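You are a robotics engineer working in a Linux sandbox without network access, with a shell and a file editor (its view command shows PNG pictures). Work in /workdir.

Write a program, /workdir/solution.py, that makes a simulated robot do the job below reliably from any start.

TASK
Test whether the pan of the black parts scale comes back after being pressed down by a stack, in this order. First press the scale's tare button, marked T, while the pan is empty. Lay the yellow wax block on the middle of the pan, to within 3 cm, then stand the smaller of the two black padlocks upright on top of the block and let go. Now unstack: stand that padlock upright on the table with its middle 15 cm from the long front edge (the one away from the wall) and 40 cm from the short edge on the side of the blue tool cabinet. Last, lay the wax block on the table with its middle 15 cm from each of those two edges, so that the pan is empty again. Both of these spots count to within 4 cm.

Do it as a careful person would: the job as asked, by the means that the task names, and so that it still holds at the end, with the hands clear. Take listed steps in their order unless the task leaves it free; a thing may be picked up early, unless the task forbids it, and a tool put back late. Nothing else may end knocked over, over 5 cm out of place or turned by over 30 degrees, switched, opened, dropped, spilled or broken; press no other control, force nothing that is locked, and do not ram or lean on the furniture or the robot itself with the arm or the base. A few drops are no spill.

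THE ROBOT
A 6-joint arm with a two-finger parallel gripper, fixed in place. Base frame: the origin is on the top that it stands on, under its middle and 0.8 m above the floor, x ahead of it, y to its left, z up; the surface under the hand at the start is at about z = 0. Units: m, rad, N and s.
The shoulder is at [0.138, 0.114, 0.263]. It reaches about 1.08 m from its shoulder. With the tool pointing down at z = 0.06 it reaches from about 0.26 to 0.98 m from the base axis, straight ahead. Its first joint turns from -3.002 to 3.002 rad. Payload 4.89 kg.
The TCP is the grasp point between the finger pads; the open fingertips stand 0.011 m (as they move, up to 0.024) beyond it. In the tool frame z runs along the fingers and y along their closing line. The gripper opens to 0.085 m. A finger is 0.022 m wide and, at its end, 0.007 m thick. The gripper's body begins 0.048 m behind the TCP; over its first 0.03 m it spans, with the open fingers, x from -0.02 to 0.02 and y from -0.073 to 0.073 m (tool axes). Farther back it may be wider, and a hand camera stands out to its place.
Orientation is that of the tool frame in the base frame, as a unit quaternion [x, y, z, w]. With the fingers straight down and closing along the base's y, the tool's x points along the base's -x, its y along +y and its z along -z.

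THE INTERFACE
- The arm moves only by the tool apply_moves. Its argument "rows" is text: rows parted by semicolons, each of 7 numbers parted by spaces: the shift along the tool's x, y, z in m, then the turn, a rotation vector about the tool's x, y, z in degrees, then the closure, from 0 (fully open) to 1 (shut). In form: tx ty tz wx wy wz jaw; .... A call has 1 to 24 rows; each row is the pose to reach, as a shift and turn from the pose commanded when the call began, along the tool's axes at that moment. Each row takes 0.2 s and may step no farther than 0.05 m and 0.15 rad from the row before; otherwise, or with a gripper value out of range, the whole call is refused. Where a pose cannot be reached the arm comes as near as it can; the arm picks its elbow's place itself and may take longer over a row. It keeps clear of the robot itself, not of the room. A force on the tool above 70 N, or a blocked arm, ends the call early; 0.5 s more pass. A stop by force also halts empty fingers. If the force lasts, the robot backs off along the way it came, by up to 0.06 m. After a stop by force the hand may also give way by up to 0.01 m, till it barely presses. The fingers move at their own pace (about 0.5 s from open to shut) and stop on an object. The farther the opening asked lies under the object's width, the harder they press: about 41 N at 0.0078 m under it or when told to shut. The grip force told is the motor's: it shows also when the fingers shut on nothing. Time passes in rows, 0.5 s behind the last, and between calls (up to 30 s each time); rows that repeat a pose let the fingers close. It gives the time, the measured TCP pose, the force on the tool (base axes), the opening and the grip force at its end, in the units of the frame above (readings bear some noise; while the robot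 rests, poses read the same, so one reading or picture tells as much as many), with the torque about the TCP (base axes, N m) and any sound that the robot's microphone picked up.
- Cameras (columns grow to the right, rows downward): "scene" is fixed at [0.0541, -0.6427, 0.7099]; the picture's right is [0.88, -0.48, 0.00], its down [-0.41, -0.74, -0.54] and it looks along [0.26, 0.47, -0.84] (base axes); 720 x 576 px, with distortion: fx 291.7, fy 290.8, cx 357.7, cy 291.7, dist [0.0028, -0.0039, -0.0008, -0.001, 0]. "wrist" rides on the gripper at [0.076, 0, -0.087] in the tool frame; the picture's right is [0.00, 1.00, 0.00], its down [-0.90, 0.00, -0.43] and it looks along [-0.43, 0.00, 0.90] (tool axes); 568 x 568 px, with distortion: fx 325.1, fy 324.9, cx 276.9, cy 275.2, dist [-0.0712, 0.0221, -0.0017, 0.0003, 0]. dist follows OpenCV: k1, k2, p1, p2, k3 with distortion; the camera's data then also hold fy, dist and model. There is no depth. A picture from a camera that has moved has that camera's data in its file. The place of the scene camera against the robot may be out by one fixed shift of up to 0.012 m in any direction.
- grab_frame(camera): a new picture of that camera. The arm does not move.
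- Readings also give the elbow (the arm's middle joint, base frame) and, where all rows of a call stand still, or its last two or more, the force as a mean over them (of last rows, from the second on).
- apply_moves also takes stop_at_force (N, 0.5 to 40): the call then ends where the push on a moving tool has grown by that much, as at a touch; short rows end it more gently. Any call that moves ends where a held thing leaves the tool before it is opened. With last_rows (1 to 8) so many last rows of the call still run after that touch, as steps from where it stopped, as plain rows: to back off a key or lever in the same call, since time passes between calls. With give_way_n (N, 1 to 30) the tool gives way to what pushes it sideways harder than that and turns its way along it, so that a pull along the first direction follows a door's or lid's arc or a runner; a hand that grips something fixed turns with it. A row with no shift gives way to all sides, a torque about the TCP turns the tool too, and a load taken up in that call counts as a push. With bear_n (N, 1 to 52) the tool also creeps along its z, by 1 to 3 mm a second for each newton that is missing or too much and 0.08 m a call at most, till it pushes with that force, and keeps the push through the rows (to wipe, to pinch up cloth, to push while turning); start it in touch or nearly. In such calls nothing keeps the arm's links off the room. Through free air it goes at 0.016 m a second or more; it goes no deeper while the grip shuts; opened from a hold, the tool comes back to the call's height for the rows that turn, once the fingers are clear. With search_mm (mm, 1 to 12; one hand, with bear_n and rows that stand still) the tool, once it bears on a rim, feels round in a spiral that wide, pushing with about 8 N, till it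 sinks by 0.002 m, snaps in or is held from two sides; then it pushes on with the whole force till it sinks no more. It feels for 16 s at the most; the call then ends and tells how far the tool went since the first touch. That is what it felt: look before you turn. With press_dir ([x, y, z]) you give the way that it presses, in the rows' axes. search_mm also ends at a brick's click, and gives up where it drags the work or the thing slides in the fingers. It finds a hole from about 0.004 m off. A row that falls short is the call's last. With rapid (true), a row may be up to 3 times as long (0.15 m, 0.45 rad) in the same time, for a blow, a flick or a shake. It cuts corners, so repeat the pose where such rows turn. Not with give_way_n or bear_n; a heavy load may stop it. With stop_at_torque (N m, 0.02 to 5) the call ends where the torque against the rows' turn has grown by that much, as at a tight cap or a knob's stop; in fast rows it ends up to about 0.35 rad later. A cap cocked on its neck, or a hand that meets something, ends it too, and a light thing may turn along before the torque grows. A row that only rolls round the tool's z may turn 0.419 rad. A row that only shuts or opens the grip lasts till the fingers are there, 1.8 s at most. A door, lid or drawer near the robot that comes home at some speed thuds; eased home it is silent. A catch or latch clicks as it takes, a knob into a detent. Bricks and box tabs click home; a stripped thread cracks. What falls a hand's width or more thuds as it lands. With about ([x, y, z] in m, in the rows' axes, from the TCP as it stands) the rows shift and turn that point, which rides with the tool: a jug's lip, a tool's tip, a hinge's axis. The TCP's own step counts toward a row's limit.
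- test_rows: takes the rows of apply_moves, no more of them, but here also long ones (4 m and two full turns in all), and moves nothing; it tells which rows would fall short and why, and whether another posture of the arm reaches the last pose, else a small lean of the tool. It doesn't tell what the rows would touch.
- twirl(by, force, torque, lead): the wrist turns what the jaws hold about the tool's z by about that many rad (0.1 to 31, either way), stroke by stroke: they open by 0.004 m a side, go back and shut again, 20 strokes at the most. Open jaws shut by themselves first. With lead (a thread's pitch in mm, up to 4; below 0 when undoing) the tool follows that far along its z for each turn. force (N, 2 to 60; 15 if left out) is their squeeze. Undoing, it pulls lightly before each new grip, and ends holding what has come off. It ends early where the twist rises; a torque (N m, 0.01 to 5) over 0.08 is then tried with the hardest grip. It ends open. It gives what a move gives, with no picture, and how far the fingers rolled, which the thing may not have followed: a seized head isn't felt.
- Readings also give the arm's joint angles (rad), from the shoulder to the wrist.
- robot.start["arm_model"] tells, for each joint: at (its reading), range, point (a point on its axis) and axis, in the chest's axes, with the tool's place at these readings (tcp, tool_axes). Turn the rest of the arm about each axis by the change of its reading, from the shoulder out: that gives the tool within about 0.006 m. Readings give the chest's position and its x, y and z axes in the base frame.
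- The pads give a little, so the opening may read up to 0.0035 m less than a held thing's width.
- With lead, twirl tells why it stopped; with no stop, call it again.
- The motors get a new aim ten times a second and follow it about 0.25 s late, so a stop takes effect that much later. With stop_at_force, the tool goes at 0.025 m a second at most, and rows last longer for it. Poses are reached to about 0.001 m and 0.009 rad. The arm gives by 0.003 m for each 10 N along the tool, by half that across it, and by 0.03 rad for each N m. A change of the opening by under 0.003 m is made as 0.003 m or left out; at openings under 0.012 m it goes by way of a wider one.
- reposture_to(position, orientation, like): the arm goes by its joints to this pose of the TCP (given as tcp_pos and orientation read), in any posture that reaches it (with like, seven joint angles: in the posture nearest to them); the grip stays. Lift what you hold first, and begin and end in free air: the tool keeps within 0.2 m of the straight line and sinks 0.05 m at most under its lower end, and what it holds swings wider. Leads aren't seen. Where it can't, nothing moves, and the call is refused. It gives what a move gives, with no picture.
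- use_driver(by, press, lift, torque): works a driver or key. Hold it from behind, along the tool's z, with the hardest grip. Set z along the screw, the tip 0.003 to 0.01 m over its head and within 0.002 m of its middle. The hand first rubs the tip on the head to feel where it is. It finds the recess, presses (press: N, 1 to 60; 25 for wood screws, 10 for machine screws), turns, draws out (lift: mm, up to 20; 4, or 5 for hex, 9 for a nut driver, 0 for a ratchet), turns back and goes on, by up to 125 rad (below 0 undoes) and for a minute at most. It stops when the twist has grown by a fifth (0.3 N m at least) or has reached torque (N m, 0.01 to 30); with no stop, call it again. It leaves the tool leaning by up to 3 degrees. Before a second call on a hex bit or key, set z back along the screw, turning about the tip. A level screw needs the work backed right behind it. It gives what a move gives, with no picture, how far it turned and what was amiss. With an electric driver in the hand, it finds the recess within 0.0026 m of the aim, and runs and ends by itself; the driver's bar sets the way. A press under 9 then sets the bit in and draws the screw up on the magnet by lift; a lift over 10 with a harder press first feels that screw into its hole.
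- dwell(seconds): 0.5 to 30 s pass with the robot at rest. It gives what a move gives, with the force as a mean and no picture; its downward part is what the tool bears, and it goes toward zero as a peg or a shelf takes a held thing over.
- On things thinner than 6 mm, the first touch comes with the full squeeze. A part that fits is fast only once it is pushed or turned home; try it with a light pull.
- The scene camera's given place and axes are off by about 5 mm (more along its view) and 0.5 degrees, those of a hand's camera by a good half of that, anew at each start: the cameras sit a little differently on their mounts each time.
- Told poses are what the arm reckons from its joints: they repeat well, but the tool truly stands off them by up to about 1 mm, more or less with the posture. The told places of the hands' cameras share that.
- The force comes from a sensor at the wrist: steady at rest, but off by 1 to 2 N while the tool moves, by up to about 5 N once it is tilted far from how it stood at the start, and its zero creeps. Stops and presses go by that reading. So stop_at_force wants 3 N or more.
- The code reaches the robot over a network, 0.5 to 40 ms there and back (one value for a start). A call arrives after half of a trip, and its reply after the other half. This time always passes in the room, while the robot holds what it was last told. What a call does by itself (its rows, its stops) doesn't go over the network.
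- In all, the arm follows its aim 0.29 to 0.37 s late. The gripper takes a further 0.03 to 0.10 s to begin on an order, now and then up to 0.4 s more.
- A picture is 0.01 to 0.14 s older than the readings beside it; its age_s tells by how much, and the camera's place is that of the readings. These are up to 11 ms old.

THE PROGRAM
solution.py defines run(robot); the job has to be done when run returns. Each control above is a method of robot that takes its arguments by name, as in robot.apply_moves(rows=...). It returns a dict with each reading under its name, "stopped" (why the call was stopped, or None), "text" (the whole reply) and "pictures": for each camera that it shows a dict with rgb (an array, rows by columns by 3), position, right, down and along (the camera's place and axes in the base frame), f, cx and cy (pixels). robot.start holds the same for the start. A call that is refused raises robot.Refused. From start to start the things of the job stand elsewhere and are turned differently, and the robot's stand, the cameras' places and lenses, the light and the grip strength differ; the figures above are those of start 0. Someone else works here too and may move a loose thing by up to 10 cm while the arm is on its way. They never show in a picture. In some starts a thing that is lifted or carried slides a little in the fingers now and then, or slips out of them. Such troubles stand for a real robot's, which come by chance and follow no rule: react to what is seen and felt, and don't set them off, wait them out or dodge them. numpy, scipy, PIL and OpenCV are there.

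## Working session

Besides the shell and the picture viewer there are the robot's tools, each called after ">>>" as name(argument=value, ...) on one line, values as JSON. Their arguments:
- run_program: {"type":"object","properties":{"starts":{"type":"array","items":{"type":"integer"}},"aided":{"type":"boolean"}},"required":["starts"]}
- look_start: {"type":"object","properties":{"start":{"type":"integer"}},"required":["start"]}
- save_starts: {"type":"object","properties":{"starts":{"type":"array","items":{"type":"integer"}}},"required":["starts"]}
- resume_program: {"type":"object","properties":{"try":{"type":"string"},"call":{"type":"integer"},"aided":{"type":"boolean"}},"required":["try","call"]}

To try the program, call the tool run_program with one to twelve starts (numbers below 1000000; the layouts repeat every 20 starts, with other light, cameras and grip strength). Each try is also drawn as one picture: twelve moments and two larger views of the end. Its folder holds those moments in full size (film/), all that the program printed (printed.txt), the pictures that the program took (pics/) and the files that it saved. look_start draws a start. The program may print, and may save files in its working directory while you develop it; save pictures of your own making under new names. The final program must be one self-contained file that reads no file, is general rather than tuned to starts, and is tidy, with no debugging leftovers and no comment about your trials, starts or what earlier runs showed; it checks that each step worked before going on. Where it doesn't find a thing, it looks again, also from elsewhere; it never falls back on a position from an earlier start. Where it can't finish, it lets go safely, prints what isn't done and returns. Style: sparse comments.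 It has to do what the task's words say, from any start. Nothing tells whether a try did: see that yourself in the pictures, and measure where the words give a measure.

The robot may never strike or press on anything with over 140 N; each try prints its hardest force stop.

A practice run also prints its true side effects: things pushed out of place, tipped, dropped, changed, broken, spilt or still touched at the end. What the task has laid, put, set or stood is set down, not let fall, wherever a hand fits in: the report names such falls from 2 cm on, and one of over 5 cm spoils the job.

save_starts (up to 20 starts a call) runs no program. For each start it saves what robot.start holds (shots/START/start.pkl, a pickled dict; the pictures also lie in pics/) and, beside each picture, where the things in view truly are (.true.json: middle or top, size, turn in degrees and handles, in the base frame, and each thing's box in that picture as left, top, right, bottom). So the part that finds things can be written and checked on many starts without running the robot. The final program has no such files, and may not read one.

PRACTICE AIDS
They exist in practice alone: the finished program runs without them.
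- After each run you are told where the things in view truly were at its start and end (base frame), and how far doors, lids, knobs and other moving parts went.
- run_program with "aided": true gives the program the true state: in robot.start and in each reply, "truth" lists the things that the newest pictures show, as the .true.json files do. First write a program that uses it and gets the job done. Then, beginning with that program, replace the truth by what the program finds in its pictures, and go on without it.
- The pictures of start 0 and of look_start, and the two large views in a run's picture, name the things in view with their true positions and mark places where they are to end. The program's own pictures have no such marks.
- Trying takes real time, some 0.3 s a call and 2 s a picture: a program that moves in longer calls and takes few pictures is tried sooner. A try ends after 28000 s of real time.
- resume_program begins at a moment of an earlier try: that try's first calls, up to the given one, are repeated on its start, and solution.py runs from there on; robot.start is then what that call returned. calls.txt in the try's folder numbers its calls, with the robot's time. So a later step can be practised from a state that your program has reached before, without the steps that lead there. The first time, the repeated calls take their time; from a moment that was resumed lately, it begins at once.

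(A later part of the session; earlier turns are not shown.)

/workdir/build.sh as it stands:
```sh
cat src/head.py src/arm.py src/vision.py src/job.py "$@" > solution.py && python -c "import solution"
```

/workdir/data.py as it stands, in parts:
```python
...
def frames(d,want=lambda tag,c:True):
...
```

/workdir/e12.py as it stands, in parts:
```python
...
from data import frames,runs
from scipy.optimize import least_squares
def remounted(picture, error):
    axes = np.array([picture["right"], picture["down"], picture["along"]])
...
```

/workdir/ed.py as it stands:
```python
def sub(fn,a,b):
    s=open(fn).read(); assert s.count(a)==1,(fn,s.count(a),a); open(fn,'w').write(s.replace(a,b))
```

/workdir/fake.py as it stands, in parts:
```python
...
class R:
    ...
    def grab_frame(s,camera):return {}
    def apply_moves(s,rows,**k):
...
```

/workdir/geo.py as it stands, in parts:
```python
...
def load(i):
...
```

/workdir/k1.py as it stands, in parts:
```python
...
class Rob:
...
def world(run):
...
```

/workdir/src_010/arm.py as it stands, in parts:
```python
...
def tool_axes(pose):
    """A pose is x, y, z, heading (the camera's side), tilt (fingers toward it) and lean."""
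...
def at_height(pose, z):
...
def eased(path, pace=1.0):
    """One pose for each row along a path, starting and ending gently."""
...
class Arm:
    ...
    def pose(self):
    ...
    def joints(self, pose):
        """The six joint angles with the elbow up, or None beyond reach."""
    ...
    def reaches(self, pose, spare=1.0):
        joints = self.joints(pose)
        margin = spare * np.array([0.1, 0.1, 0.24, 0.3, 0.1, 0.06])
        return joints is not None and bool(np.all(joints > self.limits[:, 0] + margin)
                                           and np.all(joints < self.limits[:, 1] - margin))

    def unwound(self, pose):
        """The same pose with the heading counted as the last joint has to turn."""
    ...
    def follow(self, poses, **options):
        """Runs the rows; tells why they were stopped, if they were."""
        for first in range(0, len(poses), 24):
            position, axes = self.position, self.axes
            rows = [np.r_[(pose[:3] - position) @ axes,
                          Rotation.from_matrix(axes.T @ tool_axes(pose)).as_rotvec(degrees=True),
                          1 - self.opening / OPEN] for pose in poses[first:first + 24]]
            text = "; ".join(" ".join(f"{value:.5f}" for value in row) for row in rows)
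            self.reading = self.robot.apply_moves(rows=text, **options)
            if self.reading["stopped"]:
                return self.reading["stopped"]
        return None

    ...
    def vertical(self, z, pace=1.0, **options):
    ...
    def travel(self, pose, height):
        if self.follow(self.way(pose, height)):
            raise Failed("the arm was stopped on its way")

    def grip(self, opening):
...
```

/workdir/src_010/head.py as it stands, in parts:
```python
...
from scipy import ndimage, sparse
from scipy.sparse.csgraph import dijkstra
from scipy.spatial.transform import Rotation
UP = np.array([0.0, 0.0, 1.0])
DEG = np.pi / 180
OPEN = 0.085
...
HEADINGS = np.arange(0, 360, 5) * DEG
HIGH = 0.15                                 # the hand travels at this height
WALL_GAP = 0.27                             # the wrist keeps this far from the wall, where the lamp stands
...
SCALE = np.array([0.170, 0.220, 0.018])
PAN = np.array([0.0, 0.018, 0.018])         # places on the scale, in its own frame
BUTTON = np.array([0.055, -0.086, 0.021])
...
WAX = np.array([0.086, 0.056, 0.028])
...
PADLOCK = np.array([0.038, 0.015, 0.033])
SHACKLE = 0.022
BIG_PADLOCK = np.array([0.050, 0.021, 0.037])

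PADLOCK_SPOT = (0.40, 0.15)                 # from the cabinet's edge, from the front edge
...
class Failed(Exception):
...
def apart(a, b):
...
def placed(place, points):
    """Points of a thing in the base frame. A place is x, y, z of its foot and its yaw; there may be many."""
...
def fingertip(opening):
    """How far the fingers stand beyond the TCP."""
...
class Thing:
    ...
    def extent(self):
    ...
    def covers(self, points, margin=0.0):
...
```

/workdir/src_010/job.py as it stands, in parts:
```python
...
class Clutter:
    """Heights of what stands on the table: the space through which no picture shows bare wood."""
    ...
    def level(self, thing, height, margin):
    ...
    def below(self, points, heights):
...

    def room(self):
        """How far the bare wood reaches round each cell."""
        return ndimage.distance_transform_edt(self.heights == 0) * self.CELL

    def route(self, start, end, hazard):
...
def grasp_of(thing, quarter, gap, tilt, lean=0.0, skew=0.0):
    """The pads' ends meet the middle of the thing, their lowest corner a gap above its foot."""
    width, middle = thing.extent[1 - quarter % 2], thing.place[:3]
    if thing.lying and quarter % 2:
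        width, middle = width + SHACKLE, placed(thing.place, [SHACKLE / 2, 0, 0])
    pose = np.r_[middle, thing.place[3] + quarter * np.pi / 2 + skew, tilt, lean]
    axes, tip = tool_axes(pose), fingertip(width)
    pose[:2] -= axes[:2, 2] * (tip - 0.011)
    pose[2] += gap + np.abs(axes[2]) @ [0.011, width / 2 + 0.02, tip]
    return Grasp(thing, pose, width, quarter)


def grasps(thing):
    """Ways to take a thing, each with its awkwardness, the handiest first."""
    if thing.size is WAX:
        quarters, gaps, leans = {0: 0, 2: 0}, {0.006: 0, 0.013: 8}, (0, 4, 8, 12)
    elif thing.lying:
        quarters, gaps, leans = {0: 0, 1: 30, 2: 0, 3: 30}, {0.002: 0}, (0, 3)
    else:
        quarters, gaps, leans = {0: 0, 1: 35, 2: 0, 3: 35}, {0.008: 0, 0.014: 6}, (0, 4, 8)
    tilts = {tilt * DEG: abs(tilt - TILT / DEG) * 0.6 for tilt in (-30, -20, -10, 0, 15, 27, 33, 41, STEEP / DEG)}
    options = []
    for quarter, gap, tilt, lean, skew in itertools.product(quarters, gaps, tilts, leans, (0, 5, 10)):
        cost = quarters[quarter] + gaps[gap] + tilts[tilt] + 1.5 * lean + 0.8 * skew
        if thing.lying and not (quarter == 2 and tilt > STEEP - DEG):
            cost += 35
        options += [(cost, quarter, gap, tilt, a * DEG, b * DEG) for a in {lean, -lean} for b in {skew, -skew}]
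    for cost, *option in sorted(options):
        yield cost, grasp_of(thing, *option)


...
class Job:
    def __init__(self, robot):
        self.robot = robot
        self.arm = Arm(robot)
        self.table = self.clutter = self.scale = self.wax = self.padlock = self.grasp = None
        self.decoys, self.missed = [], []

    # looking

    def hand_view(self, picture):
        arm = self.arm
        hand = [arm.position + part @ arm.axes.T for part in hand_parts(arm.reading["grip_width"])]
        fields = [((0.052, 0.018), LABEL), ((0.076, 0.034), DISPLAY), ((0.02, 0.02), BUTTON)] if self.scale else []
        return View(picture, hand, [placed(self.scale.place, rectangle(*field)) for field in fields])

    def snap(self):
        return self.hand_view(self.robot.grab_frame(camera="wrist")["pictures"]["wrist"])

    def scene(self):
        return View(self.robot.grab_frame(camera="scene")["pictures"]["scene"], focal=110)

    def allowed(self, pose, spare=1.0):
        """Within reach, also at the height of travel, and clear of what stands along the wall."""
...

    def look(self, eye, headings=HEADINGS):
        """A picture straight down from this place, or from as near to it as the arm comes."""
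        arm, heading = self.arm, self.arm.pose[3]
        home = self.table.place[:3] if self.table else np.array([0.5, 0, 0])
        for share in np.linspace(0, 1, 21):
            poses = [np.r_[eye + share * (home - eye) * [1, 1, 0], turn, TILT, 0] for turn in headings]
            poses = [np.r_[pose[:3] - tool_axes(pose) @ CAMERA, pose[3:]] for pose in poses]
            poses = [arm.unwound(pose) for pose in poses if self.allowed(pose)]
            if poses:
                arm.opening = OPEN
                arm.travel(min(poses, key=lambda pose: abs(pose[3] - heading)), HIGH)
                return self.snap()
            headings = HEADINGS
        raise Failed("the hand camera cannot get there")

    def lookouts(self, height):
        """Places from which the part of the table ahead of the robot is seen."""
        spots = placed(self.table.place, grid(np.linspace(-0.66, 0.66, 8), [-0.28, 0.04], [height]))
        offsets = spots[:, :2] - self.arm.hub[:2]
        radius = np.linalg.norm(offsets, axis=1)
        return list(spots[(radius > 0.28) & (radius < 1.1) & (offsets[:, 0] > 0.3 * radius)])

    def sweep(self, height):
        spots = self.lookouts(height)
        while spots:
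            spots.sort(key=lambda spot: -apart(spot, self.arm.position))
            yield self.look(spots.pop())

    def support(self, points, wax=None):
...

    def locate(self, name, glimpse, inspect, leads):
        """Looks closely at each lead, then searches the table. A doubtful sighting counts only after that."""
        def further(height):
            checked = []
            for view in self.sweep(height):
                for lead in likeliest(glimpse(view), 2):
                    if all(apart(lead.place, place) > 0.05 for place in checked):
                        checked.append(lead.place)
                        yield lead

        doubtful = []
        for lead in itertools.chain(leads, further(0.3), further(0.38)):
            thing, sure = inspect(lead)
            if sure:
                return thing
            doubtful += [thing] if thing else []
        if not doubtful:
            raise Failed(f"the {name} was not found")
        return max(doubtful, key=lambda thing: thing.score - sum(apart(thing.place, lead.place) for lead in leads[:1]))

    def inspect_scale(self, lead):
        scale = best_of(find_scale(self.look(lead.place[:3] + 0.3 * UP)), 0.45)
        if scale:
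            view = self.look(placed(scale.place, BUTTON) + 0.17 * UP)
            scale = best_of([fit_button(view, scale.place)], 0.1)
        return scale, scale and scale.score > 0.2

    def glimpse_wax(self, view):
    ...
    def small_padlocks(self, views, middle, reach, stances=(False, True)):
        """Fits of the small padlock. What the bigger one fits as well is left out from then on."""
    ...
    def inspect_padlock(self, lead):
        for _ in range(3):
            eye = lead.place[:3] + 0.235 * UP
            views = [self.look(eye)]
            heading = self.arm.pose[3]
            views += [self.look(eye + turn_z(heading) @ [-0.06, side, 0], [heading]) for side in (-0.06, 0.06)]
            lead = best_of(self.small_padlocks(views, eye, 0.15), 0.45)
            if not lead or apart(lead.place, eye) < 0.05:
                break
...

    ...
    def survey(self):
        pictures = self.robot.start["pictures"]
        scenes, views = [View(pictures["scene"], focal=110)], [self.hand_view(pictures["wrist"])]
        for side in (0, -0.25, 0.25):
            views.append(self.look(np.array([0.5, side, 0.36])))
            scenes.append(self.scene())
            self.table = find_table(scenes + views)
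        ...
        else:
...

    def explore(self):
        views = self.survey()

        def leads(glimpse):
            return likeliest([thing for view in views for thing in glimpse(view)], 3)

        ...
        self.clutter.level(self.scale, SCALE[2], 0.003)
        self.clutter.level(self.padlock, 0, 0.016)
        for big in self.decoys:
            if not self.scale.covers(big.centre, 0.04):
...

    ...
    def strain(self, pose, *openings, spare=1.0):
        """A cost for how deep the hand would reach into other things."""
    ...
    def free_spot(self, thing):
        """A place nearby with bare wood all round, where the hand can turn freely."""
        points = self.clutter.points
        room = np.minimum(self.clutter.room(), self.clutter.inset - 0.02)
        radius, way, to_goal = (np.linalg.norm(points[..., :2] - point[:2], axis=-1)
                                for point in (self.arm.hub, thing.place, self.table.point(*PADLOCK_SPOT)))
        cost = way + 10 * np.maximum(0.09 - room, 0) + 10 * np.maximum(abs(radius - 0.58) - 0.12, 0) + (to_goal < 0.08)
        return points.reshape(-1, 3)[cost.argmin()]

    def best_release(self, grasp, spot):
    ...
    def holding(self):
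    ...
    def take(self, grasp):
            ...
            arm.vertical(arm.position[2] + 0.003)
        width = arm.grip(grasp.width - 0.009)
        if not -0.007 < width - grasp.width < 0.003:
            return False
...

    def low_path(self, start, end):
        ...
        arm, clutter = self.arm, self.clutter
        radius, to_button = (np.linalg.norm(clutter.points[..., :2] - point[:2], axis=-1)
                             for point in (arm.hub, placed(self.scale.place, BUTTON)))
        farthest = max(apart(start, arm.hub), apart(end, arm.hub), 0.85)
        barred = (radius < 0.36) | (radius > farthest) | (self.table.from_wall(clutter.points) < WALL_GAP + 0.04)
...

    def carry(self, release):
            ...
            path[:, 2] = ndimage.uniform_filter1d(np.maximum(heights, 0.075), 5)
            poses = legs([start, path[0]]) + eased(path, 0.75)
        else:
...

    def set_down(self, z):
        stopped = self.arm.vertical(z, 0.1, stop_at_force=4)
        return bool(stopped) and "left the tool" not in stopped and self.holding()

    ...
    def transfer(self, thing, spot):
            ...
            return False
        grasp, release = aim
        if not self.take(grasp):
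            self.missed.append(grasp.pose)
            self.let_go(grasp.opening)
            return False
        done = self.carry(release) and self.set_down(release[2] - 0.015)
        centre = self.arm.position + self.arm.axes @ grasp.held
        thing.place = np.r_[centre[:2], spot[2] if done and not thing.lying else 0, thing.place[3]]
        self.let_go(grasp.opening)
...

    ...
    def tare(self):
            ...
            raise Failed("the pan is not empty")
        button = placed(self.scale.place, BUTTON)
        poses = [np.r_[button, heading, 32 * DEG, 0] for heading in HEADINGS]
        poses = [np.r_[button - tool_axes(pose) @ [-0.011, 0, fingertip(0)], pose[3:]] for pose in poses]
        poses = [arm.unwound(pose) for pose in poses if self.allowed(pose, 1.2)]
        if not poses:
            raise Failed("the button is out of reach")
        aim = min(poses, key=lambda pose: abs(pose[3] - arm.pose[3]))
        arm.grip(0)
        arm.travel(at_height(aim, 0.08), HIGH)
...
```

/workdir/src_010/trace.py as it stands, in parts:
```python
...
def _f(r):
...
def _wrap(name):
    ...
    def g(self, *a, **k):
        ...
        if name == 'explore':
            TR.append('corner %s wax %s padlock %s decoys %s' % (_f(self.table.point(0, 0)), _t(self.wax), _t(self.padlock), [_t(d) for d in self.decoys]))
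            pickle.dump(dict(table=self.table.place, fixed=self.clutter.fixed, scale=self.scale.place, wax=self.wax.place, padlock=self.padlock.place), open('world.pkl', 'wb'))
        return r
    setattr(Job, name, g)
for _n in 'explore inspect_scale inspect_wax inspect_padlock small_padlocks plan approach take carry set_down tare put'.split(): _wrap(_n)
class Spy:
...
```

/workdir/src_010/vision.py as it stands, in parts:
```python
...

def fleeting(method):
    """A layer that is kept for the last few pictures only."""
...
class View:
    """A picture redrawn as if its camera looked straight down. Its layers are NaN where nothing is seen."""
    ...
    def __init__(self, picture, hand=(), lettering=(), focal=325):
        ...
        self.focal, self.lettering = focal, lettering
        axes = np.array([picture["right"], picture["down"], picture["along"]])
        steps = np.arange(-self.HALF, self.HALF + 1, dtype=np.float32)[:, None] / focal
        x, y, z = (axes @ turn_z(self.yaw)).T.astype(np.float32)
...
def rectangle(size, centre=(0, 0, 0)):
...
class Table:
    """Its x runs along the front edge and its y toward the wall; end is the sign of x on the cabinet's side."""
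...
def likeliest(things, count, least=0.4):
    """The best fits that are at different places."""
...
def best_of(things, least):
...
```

```bash
cd /workdir; python - <<'EOF'
from ed import sub
sub('src/head.py','from scipy.sparse.csgraph','from scipy.optimize import least_squares\nfrom scipy.sparse.csgraph')
sub('src/head.py','SHACKLE = 0.022\n','SHACKLE, SHACKLE_WIRE = 0.022, 0.006\n')
sub('src/arm.py','''        return joints is not None and bool(np.all(joints > self.limits[:, 0] + margin)
                                           and np.all(joints < self.limits[:, 1] - margin))
''','''        if joints is None or apart(pose, self.hub) < 0.235 + 0.025 * spare:
            return False
        return bool(np.all(joints > self.limits[:, 0] + margin) and np.all(joints < self.limits[:, 1] - margin))
''')
sub('src/arm.py','''        for first in range(0, len(poses), 24):
            position, axes = self.position, self.axes
''','''        for first in range(0, len(poses), 24):
            position, axes, batch = self.position, self.axes, poses[first:first + 24]
''')
sub('src/arm.py','for pose in poses[first:first + 24]]','for pose in batch]')
sub('src/arm.py','''            if self.reading["stopped"]:
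                return self.reading["stopped"]
''','''            if self.reading["stopped"] or np.linalg.norm(self.position - batch[-1][:3]) > 0.008:
                return self.reading["stopped"] or "fell short"
''')
sub('src/arm.py','''        if self.follow(self.way(pose, height)):
''','''        self.follow(self.way(pose, height))
        if "force" in str(self.reading["stopped"]) and np.linalg.norm(self.position - pose[:3]) > 0.002:
'''.replace('''if "force" in str(self.reading["stopped"]) and np.linalg.norm(self.position - pose[:3]) > 0.002:''','XX').replace('''        self.follow(self.way(pose, height))
        XX''','''        if self.follow(self.way(pose, height)) not in (None, "fell short"):'''))

sub('src/vision.py','def fleeting(method):','''def camera_axes(picture):
    return np.array([picture["right"], picture["down"], picture["along"]])


def remounted(picture, error):
    """The picture with its camera shifted and turned along its own axes."""
    axes = camera_axes(picture)
    right, down, along = Rotation.from_rotvec(error[3:]).as_matrix() @ axes
    return dict(picture, position=picture["position"] + error[:3] @ axes, right=right, down=down, along=along)


def on_table(picture, rays):
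    eye, rays = np.array(picture["position"]), rays @ camera_axes(picture)
    return eye[:2] - rays[:, :2] * eye[2] / rays[:, 2:]


def wood_marks(picture):
    """Rays toward marks in the wood's grain, and their descriptors."""
    image = np.ascontiguousarray(picture["rgb"], np.uint8)
    wood = cv2.erode((image[..., 0] > 1.5 * image[..., 2] + 20).astype(np.uint8), np.ones((15, 15), np.uint8))
    marks, looks = cv2.SIFT_create(1200, contrastThreshold=0.01).detectAndCompute(image[..., 1], wood)
    if len(marks) < 10:
        return None
    lens = np.array([[picture["f"], 0, picture["cx"]], [0, picture.get("fy", picture["f"]), picture["cy"]], [0, 0, 1]])
    rays = cv2.undistortPoints(np.array([[mark.pt] for mark in marks]), lens, np.array(picture.get("dist", [0.0] * 5)))
    return picture, np.c_[rays[:, 0], np.ones(len(rays))], looks


def mount_error(pictures):
    """How the camera is off on its mount: so that the same grain falls on the same spot in all pictures."""
    pairs = []
    for (a, rays_a, looks_a), (b, rays_b, looks_b) in itertools.combinations(filter(None, map(wood_marks, pictures)), 2):
        matches = cv2.BFMatcher(crossCheck=True).match(looks_a, looks_b)
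        rays_a, rays_b = rays_a[[match.queryIdx for match in matches]], rays_b[[match.trainIdx for match in matches]]
        near = np.linalg.norm(on_table(a, rays_a) - on_table(b, rays_b), axis=1) < 0.035
        pairs.append((a, rays_a[near], b, rays_b[near]))

    def misfit(error):
        gaps = [(on_table(remounted(a, error), rays_a) - on_table(remounted(b, error), rays_b)).ravel()
                for a, rays_a, b, rays_b in pairs]
        return np.concatenate(gaps + [0.1 * error])

    error = np.zeros(6)
    for tolerance in (0.005, 0.0007):
        error = least_squares(misfit, error, loss="cauchy", f_scale=tolerance, x_scale=0.003).x
    credible = (np.abs(misfit(error)) < 0.001).sum() > 120 and np.abs(error).max() < 0.025
    return error if credible else np.zeros(6)


def fleeting(method):''')
sub('src/vision.py','''        axes = np.array([picture["right"], picture["down"], picture["along"]])
        steps''','''        axes = camera_axes(picture)
        steps''')

J='src/job.py'
sub(J,'''    def room(self):
        """How far the bare wood reaches round each cell."""
        return ndimage.distance_transform_edt(self.heights == 0) * self.CELL
''','''    def distance(self, point):
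        return np.linalg.norm(self.points[..., :2] - point[:2], axis=-1)

    def room(self, level=0.0):
        """How far a free surface at this level reaches round each cell."""
        return ndimage.distance_transform_edt((self.heights == level) & (self.inset > 0.02)) * self.CELL

    def cheapest(self, cost):
        return self.points.reshape(-1, 3)[cost.argmin()]
''')
sub(J,'''        width, middle = width + SHACKLE, placed(thing.place, [SHACKLE / 2, 0, 0])
''','''        width, middle = width + SHACKLE, placed(thing.place, [SHACKLE / 2, 0, 0])
    elif gap > thing.extent[2]:
        width = SHACKLE_WIRE + 0.61 * width * (quarter % 2)
''')
sub(J,'{0.008: 0, 0.014: 6}, (0, 4, 8)','{0.008: 0, 0.014: 6, 0.035: 20}, (0, 4, 8)')
sub(J,'''        self.decoys, self.missed = [], []
''','''        self.decoys, self.missed = [], []
        self.mount = np.zeros(6)
''')
sub(J,'''        return View(picture, hand, [placed(self.scale.place, rectangle(*field)) for field in fields])

    def snap(self):
        return self.hand_view(self.robot.grab_frame(camera="wrist")["pictures"]["wrist"])

    def scene(self):
        return View(self.robot.grab_frame(camera="scene")["pictures"]["scene"], focal=110)
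''','''        lettering = [placed(self.scale.place, rectangle(*field)) for field in fields]
        return View(remounted(picture, self.mount), hand, lettering)

    def picture(self, camera):
        return self.robot.grab_frame(camera=camera)["pictures"][camera]

    def snap(self):
        return self.hand_view(self.picture("wrist"))
''')
sub(J,'scenes.append(self.scene())','scenes.append(View(self.picture("scene"), focal=110))')
sub(J,'''    def look(self, eye, headings=HEADINGS):
        """A picture straight down from this place, or from as near to it as the arm comes."""''','''    def aim_camera(self, eye, headings=HEADINGS):
        """Straight down from this place, or from as near to it as the arm comes."""''')
sub(J,'''        home = self.table.place[:3] if self.table else np.array([0.5, 0, 0])
''','''        home = np.array([0.5, -0.1, 0])
'''.replace('np.array([0.5, -0.1, 0])','np.array(self.robot.start["tcp_pos"])'))
sub(J,'''                return self.snap()
            headings = HEADINGS
        raise Failed("the hand camera cannot get there")
''','''                return
            headings = HEADINGS
        raise Failed("the hand camera cannot get there")

    def look(self, eye, headings=HEADINGS):
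        self.aim_camera(eye, headings)
        return self.snap()

    def calibrate(self):
        pictures = []
        for x, y, z, heading in ((0.56, -0.16, 0.3, 20), (0.46, -0.14, 0.33, 80),
                                 (0.54, -0.04, 0.3, 150), (0.48, -0.08, 0.33, 230)):
            self.aim_camera(np.array([x, y, z]), [heading * DEG])
            pictures.append(self.picture("wrist"))
        self.mount = mount_error(pictures)
''')
s=open(J).read()
i=s.index('    def locate(self'); j=s.index('    def inspect_scale')
s=s[:i]+'''    def locate(self, name, glimpse, inspect, leads):
        """Looks closely at each lead, then searches the table. Only then does a doubtful sighting near a lead count."""
        def further(height):
            checked = []
            for view in self.sweep(height):
                for lead in likeliest(glimpse(view), 2):
                    if all(apart(lead.place, place) > 0.05 for place in checked):
                        checked.append(lead.place)
                        yield lead

        for height in (0.3, 0.38):
            doubtful = []
            for thing, sure in map(inspect, itertools.chain(leads, further(height))):
                if sure:
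                    return thing
                if thing and any(apart(thing.place, lead.place) < 0.13 for lead in leads):
                    doubtful.append(thing)
            if doubtful:
                return best_of(doubtful, 0)
        raise Failed(f"the {name} was not found")

'''+s[j:]
open(J,'w').write(s)
sub(J,'''            lead = best_of(self.small_padlocks(views, eye, 0.15), 0.45)
''','''            if apart(self.wax.place, eye) < 0.15:
                self.wax = best_of(self.glimpse_wax(views[0]), 0.55) or self.wax
            lead = best_of(self.small_padlocks(views, eye, 0.15), 0.45)
''')
sub(J,'''        points = self.clutter.points
        room = np.minimum(self.clutter.room(), self.clutter.inset - 0.02)
        radius, way, to_goal = (np.linalg.norm(points[..., :2] - point[:2], axis=-1)
                                for point in (self.arm.hub, thing.place, self.table.point(*PADLOCK_SPOT)))
        cost = way + 10 * np.maximum(0.09 - room, 0) + 10 * np.maximum(abs(radius - 0.58) - 0.12, 0) + (to_goal < 0.08)
        return points.reshape(-1, 3)[cost.argmin()]
''','''        clutter = self.clutter
        return clutter.cheapest(clutter.distance(thing.place) + 10 * np.maximum(0.09 - clutter.room(), 0)
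                                + 10 * np.maximum(abs(clutter.distance(self.arm.hub) - 0.58) - 0.12, 0)
                                + (clutter.distance(self.table.point(*PADLOCK_SPOT)) < 0.08))

    def touch_pose(self, point):
        """A pose in which the edge of the shut fingers meets a point."""
        poses = [np.r_[point, heading, 32 * DEG, 0] for heading in HEADINGS]
        poses = [np.r_[point - tool_axes(pose) @ [-0.011, 0, fingertip(0)], pose[3:]] for pose in poses]
        poses = [self.arm.unwound(pose) for pose in poses if self.allowed(pose, 1.2)]
        if not poses:
            raise Failed("the fingertips do not reach there")
        return min(poses, key=lambda pose: self.strain(at_height(pose, pose[2] + 0.01), 0) + abs(pose[3] - self.arm.pose[3])
                   + 3 * (not self.allowed(pose, 3)))

    def draw_out(self, padlock):
        """Slides a hemmed-in padlock under the fingertips to where it has room."""
        arm, clutter = self.arm, self.clutter
        way, room = clutter.distance(padlock.place), clutter.room(SCALE[2] * self.scale.covers(padlock.centre))
        shift = clutter.cheapest(way + 4 * np.maximum(0.065 - room, 0) + (way > 0.08))[:2] - padlock.place[:2]
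        aim = self.touch_pose(np.r_[padlock.place[:2], padlock.top])
        arm.grip(0)
        arm.travel(at_height(aim, aim[2] + 0.03), HIGH)
        if arm.vertical(aim[2] - 0.012, 0.1, stop_at_force=4):
            arm.follow(eased([arm.pose, arm.pose + np.r_[shift, 0, 0, 0, 0]], 0.1),
                       bear_n=6, press_dir=(-UP @ arm.axes).tolist())
        arm.vertical(HIGH)
''')
sub(J,'''        radius, to_button = (np.linalg.norm(clutter.points[..., :2] - point[:2], axis=-1)
                             for point in (arm.hub, placed(self.scale.place, BUTTON)))
''','''        radius, to_button = clutter.distance(arm.hub), clutter.distance(placed(self.scale.place, BUTTON))
''')
sub(J,'''        button = placed(self.scale.place, BUTTON)
        poses = [np.r_[button, heading, 32 * DEG, 0] for heading in HEADINGS]
        poses = [np.r_[button - tool_axes(pose) @ [-0.011, 0, fingertip(0)], pose[3:]] for pose in poses]
        poses = [arm.unwound(pose) for pose in poses if self.allowed(pose, 1.2)]
        if not poses:
            raise Failed("the button is out of reach")
        aim = min(poses, key=lambda pose: abs(pose[3] - arm.pose[3]))
''','''        aim = self.touch_pose(placed(self.scale.place, BUTTON))
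''')
sub(J,'width = arm.grip(grasp.width - 0.009)\n        if not -0.007 < width - grasp.width < 0.003:','width = arm.grip(max(grasp.width - 0.009, 0))\n        if not arm.opening + 0.002 < width < grasp.width + 0.003:')
sub(J,'''return bool(stopped) and "left the tool" not in stopped and self.holding()''','''return "force" in str(stopped) and self.holding()''')
sub(J,'eased(path, 0.75)','eased(path, 0.5)')
EOF
cat > mkres.py <<'EOF'
import sys,pickle,base64,os,numpy as np
run,code=sys.argv[1:3]
W=pickle.load(open(f'runs/{run}/world.pkl','rb'));W['start']={k:v for k,v in pickle.load(open(f'runs/{run}/log.pkl','rb'))[0][3].items() if k!='truth'}
import zlib
src='''

import pickle,base64,zlib
def run(robot):
    W=pickle.loads(zlib.decompress(base64.b64decode(%r)))
    robot.start=W['start'];j=Job(robot);j.arm.reading=robot.dwell(seconds=0.5);j.arm.opening=min(OPEN,j.arm.reading['grip_width'])
    j.table=Table(W['table'],1);j.clutter=Clutter(j.table,[]);j.clutter.fixed=W['fixed'];j.mount=W.get('mount',j.mount)
    j.scale=Thing(SCALE,W['scale']);j.wax=Thing(WAX,W['wax']);j.padlock=Thing(PADLOCK,W['padlock']);pan=placed(j.scale.place,PAN)
%s
'''%(base64.b64encode(zlib.compress(pickle.dumps(W))),'\n'.join('    '+l for l in code.split('\n')))
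open('src/res.py','w').write(src);os.system('sh build.sh src/res.py src/trace.py')
EOF
sed -i "s/padlock=self.padlock.place), open/padlock=self.padlock.place, mount=self.mount), open/; s/'explore inspect_scale/'draw_out explore inspect_scale/; s/TR.append('corner %s wax %s padlock %s decoys %s' % (/TR.append('mount %s corner %s wax %s padlock %s decoys %s' % (np.round(self.mount * 1000, 1), /" src/trace.py
python mkres.py 010_start75 "j.mount=np.array([2.4,-3.2,-3.2,4.,.1,-2.7])/1000
j.wax.place=np.r_[pan,-4*DEG];j.padlock.place=np.array([.855,-.526,0,0]);p=j.find_padlock();j.clutter.occupy([j.wax])
j.draw_out(p);j.find_padlock();print('\n'.join(t for t in TR if 'small_p' not in t));print([l[3]['text'][:130] for l in LOG if 'bear_n' in l[2]])"
```

```text
(no output)
```

>>> resume_program(try="010_start75", call=79, aided=true)

```text
start 75: the program ran to its end; ended at 174 s after 18 calls; force stops 0; side effects: padlock tipped; picture: runs/011_start75/film.png
truly, at the start (base frame, m): parts scale tare button middle [0.919, -0.517, 0.019], slid to -0.0 (shut 0.0, open 0.002); wax block middle [0.492, -0.665, 0.014], turned -11.0 degrees; parts scale pan top [0.953, -0.404, 0.018], turned -45.0 degrees; small padlock middle [0.408, 0.01, 0.017], turned -170.0 degrees; wooden table top top [0.407, -0.018, 0.0], turned -45.0 degrees; small padlock shackle middle [0.409, 0.01, 0.044], slid to 0.0001 (shut 0.0, open 0.008); big padlock shackle middle [0.599, -0.156, 0.052], slid to 0.0001 (shut 0.0, open 0.011); nineteen millimetre spanner middle [0.489, 0.153, 0.004], turned -95.0 degrees; big padlock middle [0.599, -0.157, 0.019], turned -37.0 degrees; seventeen millimetre spanner middle [0.399, 0.126, 0.003], turned -64.0 degrees; bench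 lamp plug middle [0.911, 0.204, 0.1], turned -45.0 degrees; twenty-four millimetre spanner middle [0.432, -0.225, 0.005], turned 136.0 degrees; bolt middle [0.782, -0.256, 0.023], turned -35.0 degrees
truly, at the end (base frame, m): parts scale tare button middle [0.919, -0.516, 0.019], slid to -0.0 (shut 0.0, open 0.002); wax block middle [0.956, -0.403, 0.032], turned -5.0 degrees; parts scale pan top [0.953, -0.404, 0.018], turned -45.0 degrees; small padlock middle [0.833, -0.548, 0.008], turned -128.0 degrees; wooden table top top [0.407, -0.018, 0.0], turned -45.0 degrees; wing nut middle [0.704, -0.463, 0.018], turned -45.0 degrees; small padlock cylinder middle [0.828, -0.544, 0.008], turned to -0.0 degrees (shut 0.0, open 75.0); small padlock shackle middle [0.855, -0.565, 0.007], slid to 0.0001 (shut 0.0, open 0.008); small lock nut middle [0.644, -0.403, 0.012], turned -45.0 degrees; nut middle [0.778, -0.3, 0.018], turned -45.0 degrees; parts scale middle [0.941, -0.417, 0.009], turned -45.0 degrees; washer middle [0.748, -0.278, 0.015], turned -45.0 degrees; steel parts dish middle [0.771, -0.275, 0.021], turned -45.0 degrees; bolt middle [0.782, -0.256, 0.023], turned -35.0 degrees; large lock nut middle [0.583, -0.343, 0.013], turned -45.0 degrees; big padlock shackle middle [0.599, -0.156, 0.052], slid to 0.0001 (shut 0.0, open 0.011)
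truly, parts that move: parts scale tare button slides from 0 (shut) to 2 (open) mm: -0 at the start, -0 to 1.8 on the way, -0 at the end; small padlock shackle slides from 0 (shut) to 8 (open) mm: 0.1 at the start, 0.1 to 0.1 on the way, 0.1 at the end; big padlock shackle slides from 0 (shut) to 11 (open) mm: 0.1 at the start, 0.1 to 0.1 on the way, 0.1 at the end; bench lamp switch slides from 0 (shut) to 2 (open) mm: -0 at the start, -0 to -0 on the way, -0 at the end; small padlock cylinder turns from 0 (shut) to 75 (open) degrees: -0 at the start, -0 to -0 on the way, -0 at the end
  7 p2 t154 inspect_padlock: [ 857 -529    0  319] lying 1.25 -> True
 12 p2 t166 draw_out: None
 18 p5 t174 inspect_padlock: [ 834 -551    0  321] lying 1.37 -> True
['t: 164.6\ntcp_pos: [0.8275, -0.5527, 0.0413]\norientation: [0.957, -0.083, 0.277, 0.025]\nforce: [1.4, 0.6, 5.2]\nft_torque: [0.14, 0.']
```

```bash
cd /workdir; python - <<'EOF'
from ed import sub
J='src/job.py'
sub(J,'(way > 0.08))[:2]','(way > 0.05))[:2]')
sub(J,'''        self.mount = np.zeros(6)
''','''        self.mount = np.zeros(6)
        self.drew_out = False
''')
sub(J,'''        grasp, release = aim
        if not self.take''','''        grasp, release = aim
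        hemmed_in = self.strain(grasp.pose, grasp.opening + 0.004) or any(
            apart(pose, grasp.pose) < 0.02 for pose in self.missed)
        self.drew_out = thing.lying and hemmed_in and not self.drew_out
        if self.drew_out:
            self.draw_out(thing)
            return False
        if not self.take''')
sub(J,'''        views = self.survey()

''','''        self.calibrate()
        views = self.survey()

''')
sub(J,'''        self.clutter.level(self.padlock, 0, 0.016)
''','''        self.clutter.fixed[self.clutter.distance(placed(self.scale.place, BUTTON)) < 0.016] = BUTTON[2] + 0.008
        self.clutter.level(self.padlock, 0, 0.016)
''')
sub(J,'''        pictures = self.robot.start["pictures"]
        scenes, views = [View(pictures["scene"], focal=110)], [self.hand_view(pictures["wrist"])]
''','''        scenes, views = [View(self.robot.start["pictures"]["scene"], focal=110)], []
''')
EOF
cat > src/stress.py <<'EOF'


_carry, _follow, ST = Job.carry, Arm.follow, dict(on=False, n=0, rng=None)
def carry(self, release):
    if ST['rng'] is None: ST['rng'] = np.random.default_rng(int(self.robot.start['pictures']['wrist']['rgb'].sum()))
    g = self.grasp; wax = g.thing.size is WAX
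    ST['on'] = self if ST['n'] < 5 and not g.thing.lying and ST['rng'].random() < (0.35 if wax else 0.7) else False
    try: return _carry(self, release)
    finally: ST['on'] = False
def follow(self, poses, **o):
    job = ST['on']
    if not job: return _follow(self, poses, **o)
    ST['on'] = False; rng = ST['rng']; P = np.array(poses)
    d = np.linalg.norm(P[:, :2] - placed(job.scale.place, PAN)[:2], axis=1)
    w = 1.0 * ((d > 0.015) & (d < 0.19)) + 0.7 * (job.clutter.below(P[:, :3], job.clutter.room()) < 0.025) * (d > 0.3) + 0.01
    w[:3] = 0; w[-2:] = 0
    if not w.sum(): return _follow(self, poses, **o)
    k = rng.choice(len(P), p=w / w.sum()); ST['n'] += 1
    a = max(k - 4, 0)
    if _follow(self, poses[:a]): return 'lost'
    position, axes = self.position, self.axes; rows = []; wide = rng.random() < 0.6
    for i in range(a, min(k + 2, len(P))):
        p = P[i].copy(); op = self.opening
        if wide: p[2] += 0.005 * (i - a); p[5] += 0.05 * (i - a) * (1 if k % 2 else -1) * (job.grasp.thing.size is not WAX)
        if i == k or (wide and i > k): op = min(job.grasp.width + (0.03 if wide else 0.004), OPEN)
        rows.append(np.r_[(p[:3] - position) @ axes, Rotation.from_matrix(axes.T @ tool_axes(p)).as_rotvec(degrees=True), 1 - op / OPEN])
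    self.reading = self.robot.apply_moves(rows='; '.join(' '.join('%.5f' % v for v in r) for r in rows))
    TR.append('DROPPED')
    return 'dropped'
Job.carry, Arm.follow = carry, follow
EOF
sh build.sh src/stress.py src/trace.py; cat > e13.py <<'EOF'
from k1 import *
from data import frames
j=world('010_start61');V=[];j.mount=np.array([1.9,2.2,-1.1,-.1,3.1,.2])/1000
for k,(i,tag,c,p,T,rd) in enumerate(itertools.islice(frames('runs/010_start61'),37)):
    if k>=34: j.arm.reading=rd;V.append(j.hand_view(p));print(S._f(j.glimpse_wax(V[-1])))
j.wax=best_of(j.glimpse_wax(V[0]),.55);print(S._f(j.small_padlocks(V,V[0].eye,.15)))
import glob
# calibration poses
for i in (0,1,5,9,15):
    st=pickle.load(open(f'shots/{i}/start.pkl','rb'));j=Job(Rob(st));print(np.round(st['tcp_pos'],2),end=' ')
    def tr(pose,h): 
        n=len(j.arm.way(pose,h));q=j.arm.joints(pose);print(S._f(pose),n,end=' ')
        j.arm.reading=dict(st,tcp_pos=pose[:3],orientation=Rotation.from_matrix(tool_axes(pose)).as_quat());j.arm.reading['joint angles']=np.insert(q,2,0)
    j.arm.travel=tr;j.picture=lambda c:st['pictures']['wrist'];j.calibrate();print()
EOF
python e13.py
```

```text
[ 962 -386   18  -43] 0.95 | [ 917 -452   18  -50] 0.11 | [1098 -323    0  -45] 0.00
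[ 962 -385   18  -43] 0.81 | [ 900 -441    9 -135] 0.04 | [ 802 -363    0 -136] 0.00
[ 964 -384   18  -43] 0.94 | [1096 -316    0  -44] 0.16 | [1101 -326    9  -47] 0.12
[ 954 -397   46  132] 1.05 | [ 954 -397   46  132] 1.05 | [ 954 -397   46  132] 1.05
[ 0.59 -0.2   0.21] [ 533 -170  188   20   27    0] 27 [ 455 -168  218   80   27    0] 10 [564 -54 188 150  27   0] 11 [498 -58 218 230  27   0] 13 
[ 0.36 -0.24  0.23] [ 533 -170  188   20   27    0] 27 [ 455 -168  218   80   27    0] 10 [564 -54 188 150  27   0] 11 [498 -58 218 230  27   0] 13 
[ 0.19 -0.41  0.29] [ 533 -170  188   20   27    0] 27 [ 455 -168  218   80   27    0] 10 [564 -54 188 150  27   0] 11 [498 -58 218 230  27   0] 13 
[ 0.51 -0.08  0.25] [ 533 -170  188   20   27    0] 27 [ 455 -168  218   80   27    0] 10 [564 -54 188 150  27   0] 11 [498 -58 218 230  27   0] 13 
[ 0.28 -0.33  0.24] [ 533 -170  188   20   27    0] 27 [ 455 -168  218   80   27    0] 10 [564 -54 188 150  27   0] 11 [498 -58 218 230  27   0] 13 
```

```bash
cd /workdir; python - <<'EOF'
from ed import sub
sub('src/job.py','''        home = np.array(self.robot.start["tcp_pos"])
''','')
sub('src/job.py','share * (home - eye)','share * (AHEAD - eye)')
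sub('src/job.py','self.look(np.array([0.5, side, 0.36]))','self.look(AHEAD + [0, side, 0.36])')
sub('src/job.py','''        for x, y, z, heading in ((0.56, -0.16, 0.3, 20), (0.46, -0.14, 0.33, 80),
                                 (0.54, -0.04, 0.3, 150), (0.48, -0.08, 0.33, 230)):
            self.aim_camera(np.array([x, y, z]), [heading * DEG])
''','''        for *offset, heading in ((-0.02, -0.08, 0.33, 230), (0.04, -0.04, 0.3, 150),
                                 (-0.04, -0.14, 0.33, 80), (0.06, -0.16, 0.3, 20)):
            self.aim_camera(AHEAD + offset, [heading * DEG])
'''.replace('''((-0.02, -0.08, 0.33, 230), (0.04, -0.04, 0.3, 150),
                                 (-0.04, -0.14, 0.33, 80), (0.06, -0.16, 0.3, 20))''','''((0.06, -0.16, 0.3, 20), (-0.04, -0.14, 0.33, 80),
                                 (0.04, -0.04, 0.3, 140), (-0.02, -0.08, 0.33, 200))'''))
sub('src/head.py','''HIGH = 0.15 ''','''AHEAD = np.array([0.5, 0.0, 0.0])           # the middle of the arm's reach
HIGH = 0.15 ''')
EOF
sh build.sh src/stress.py src/trace.py
```

```text
(no output)
```

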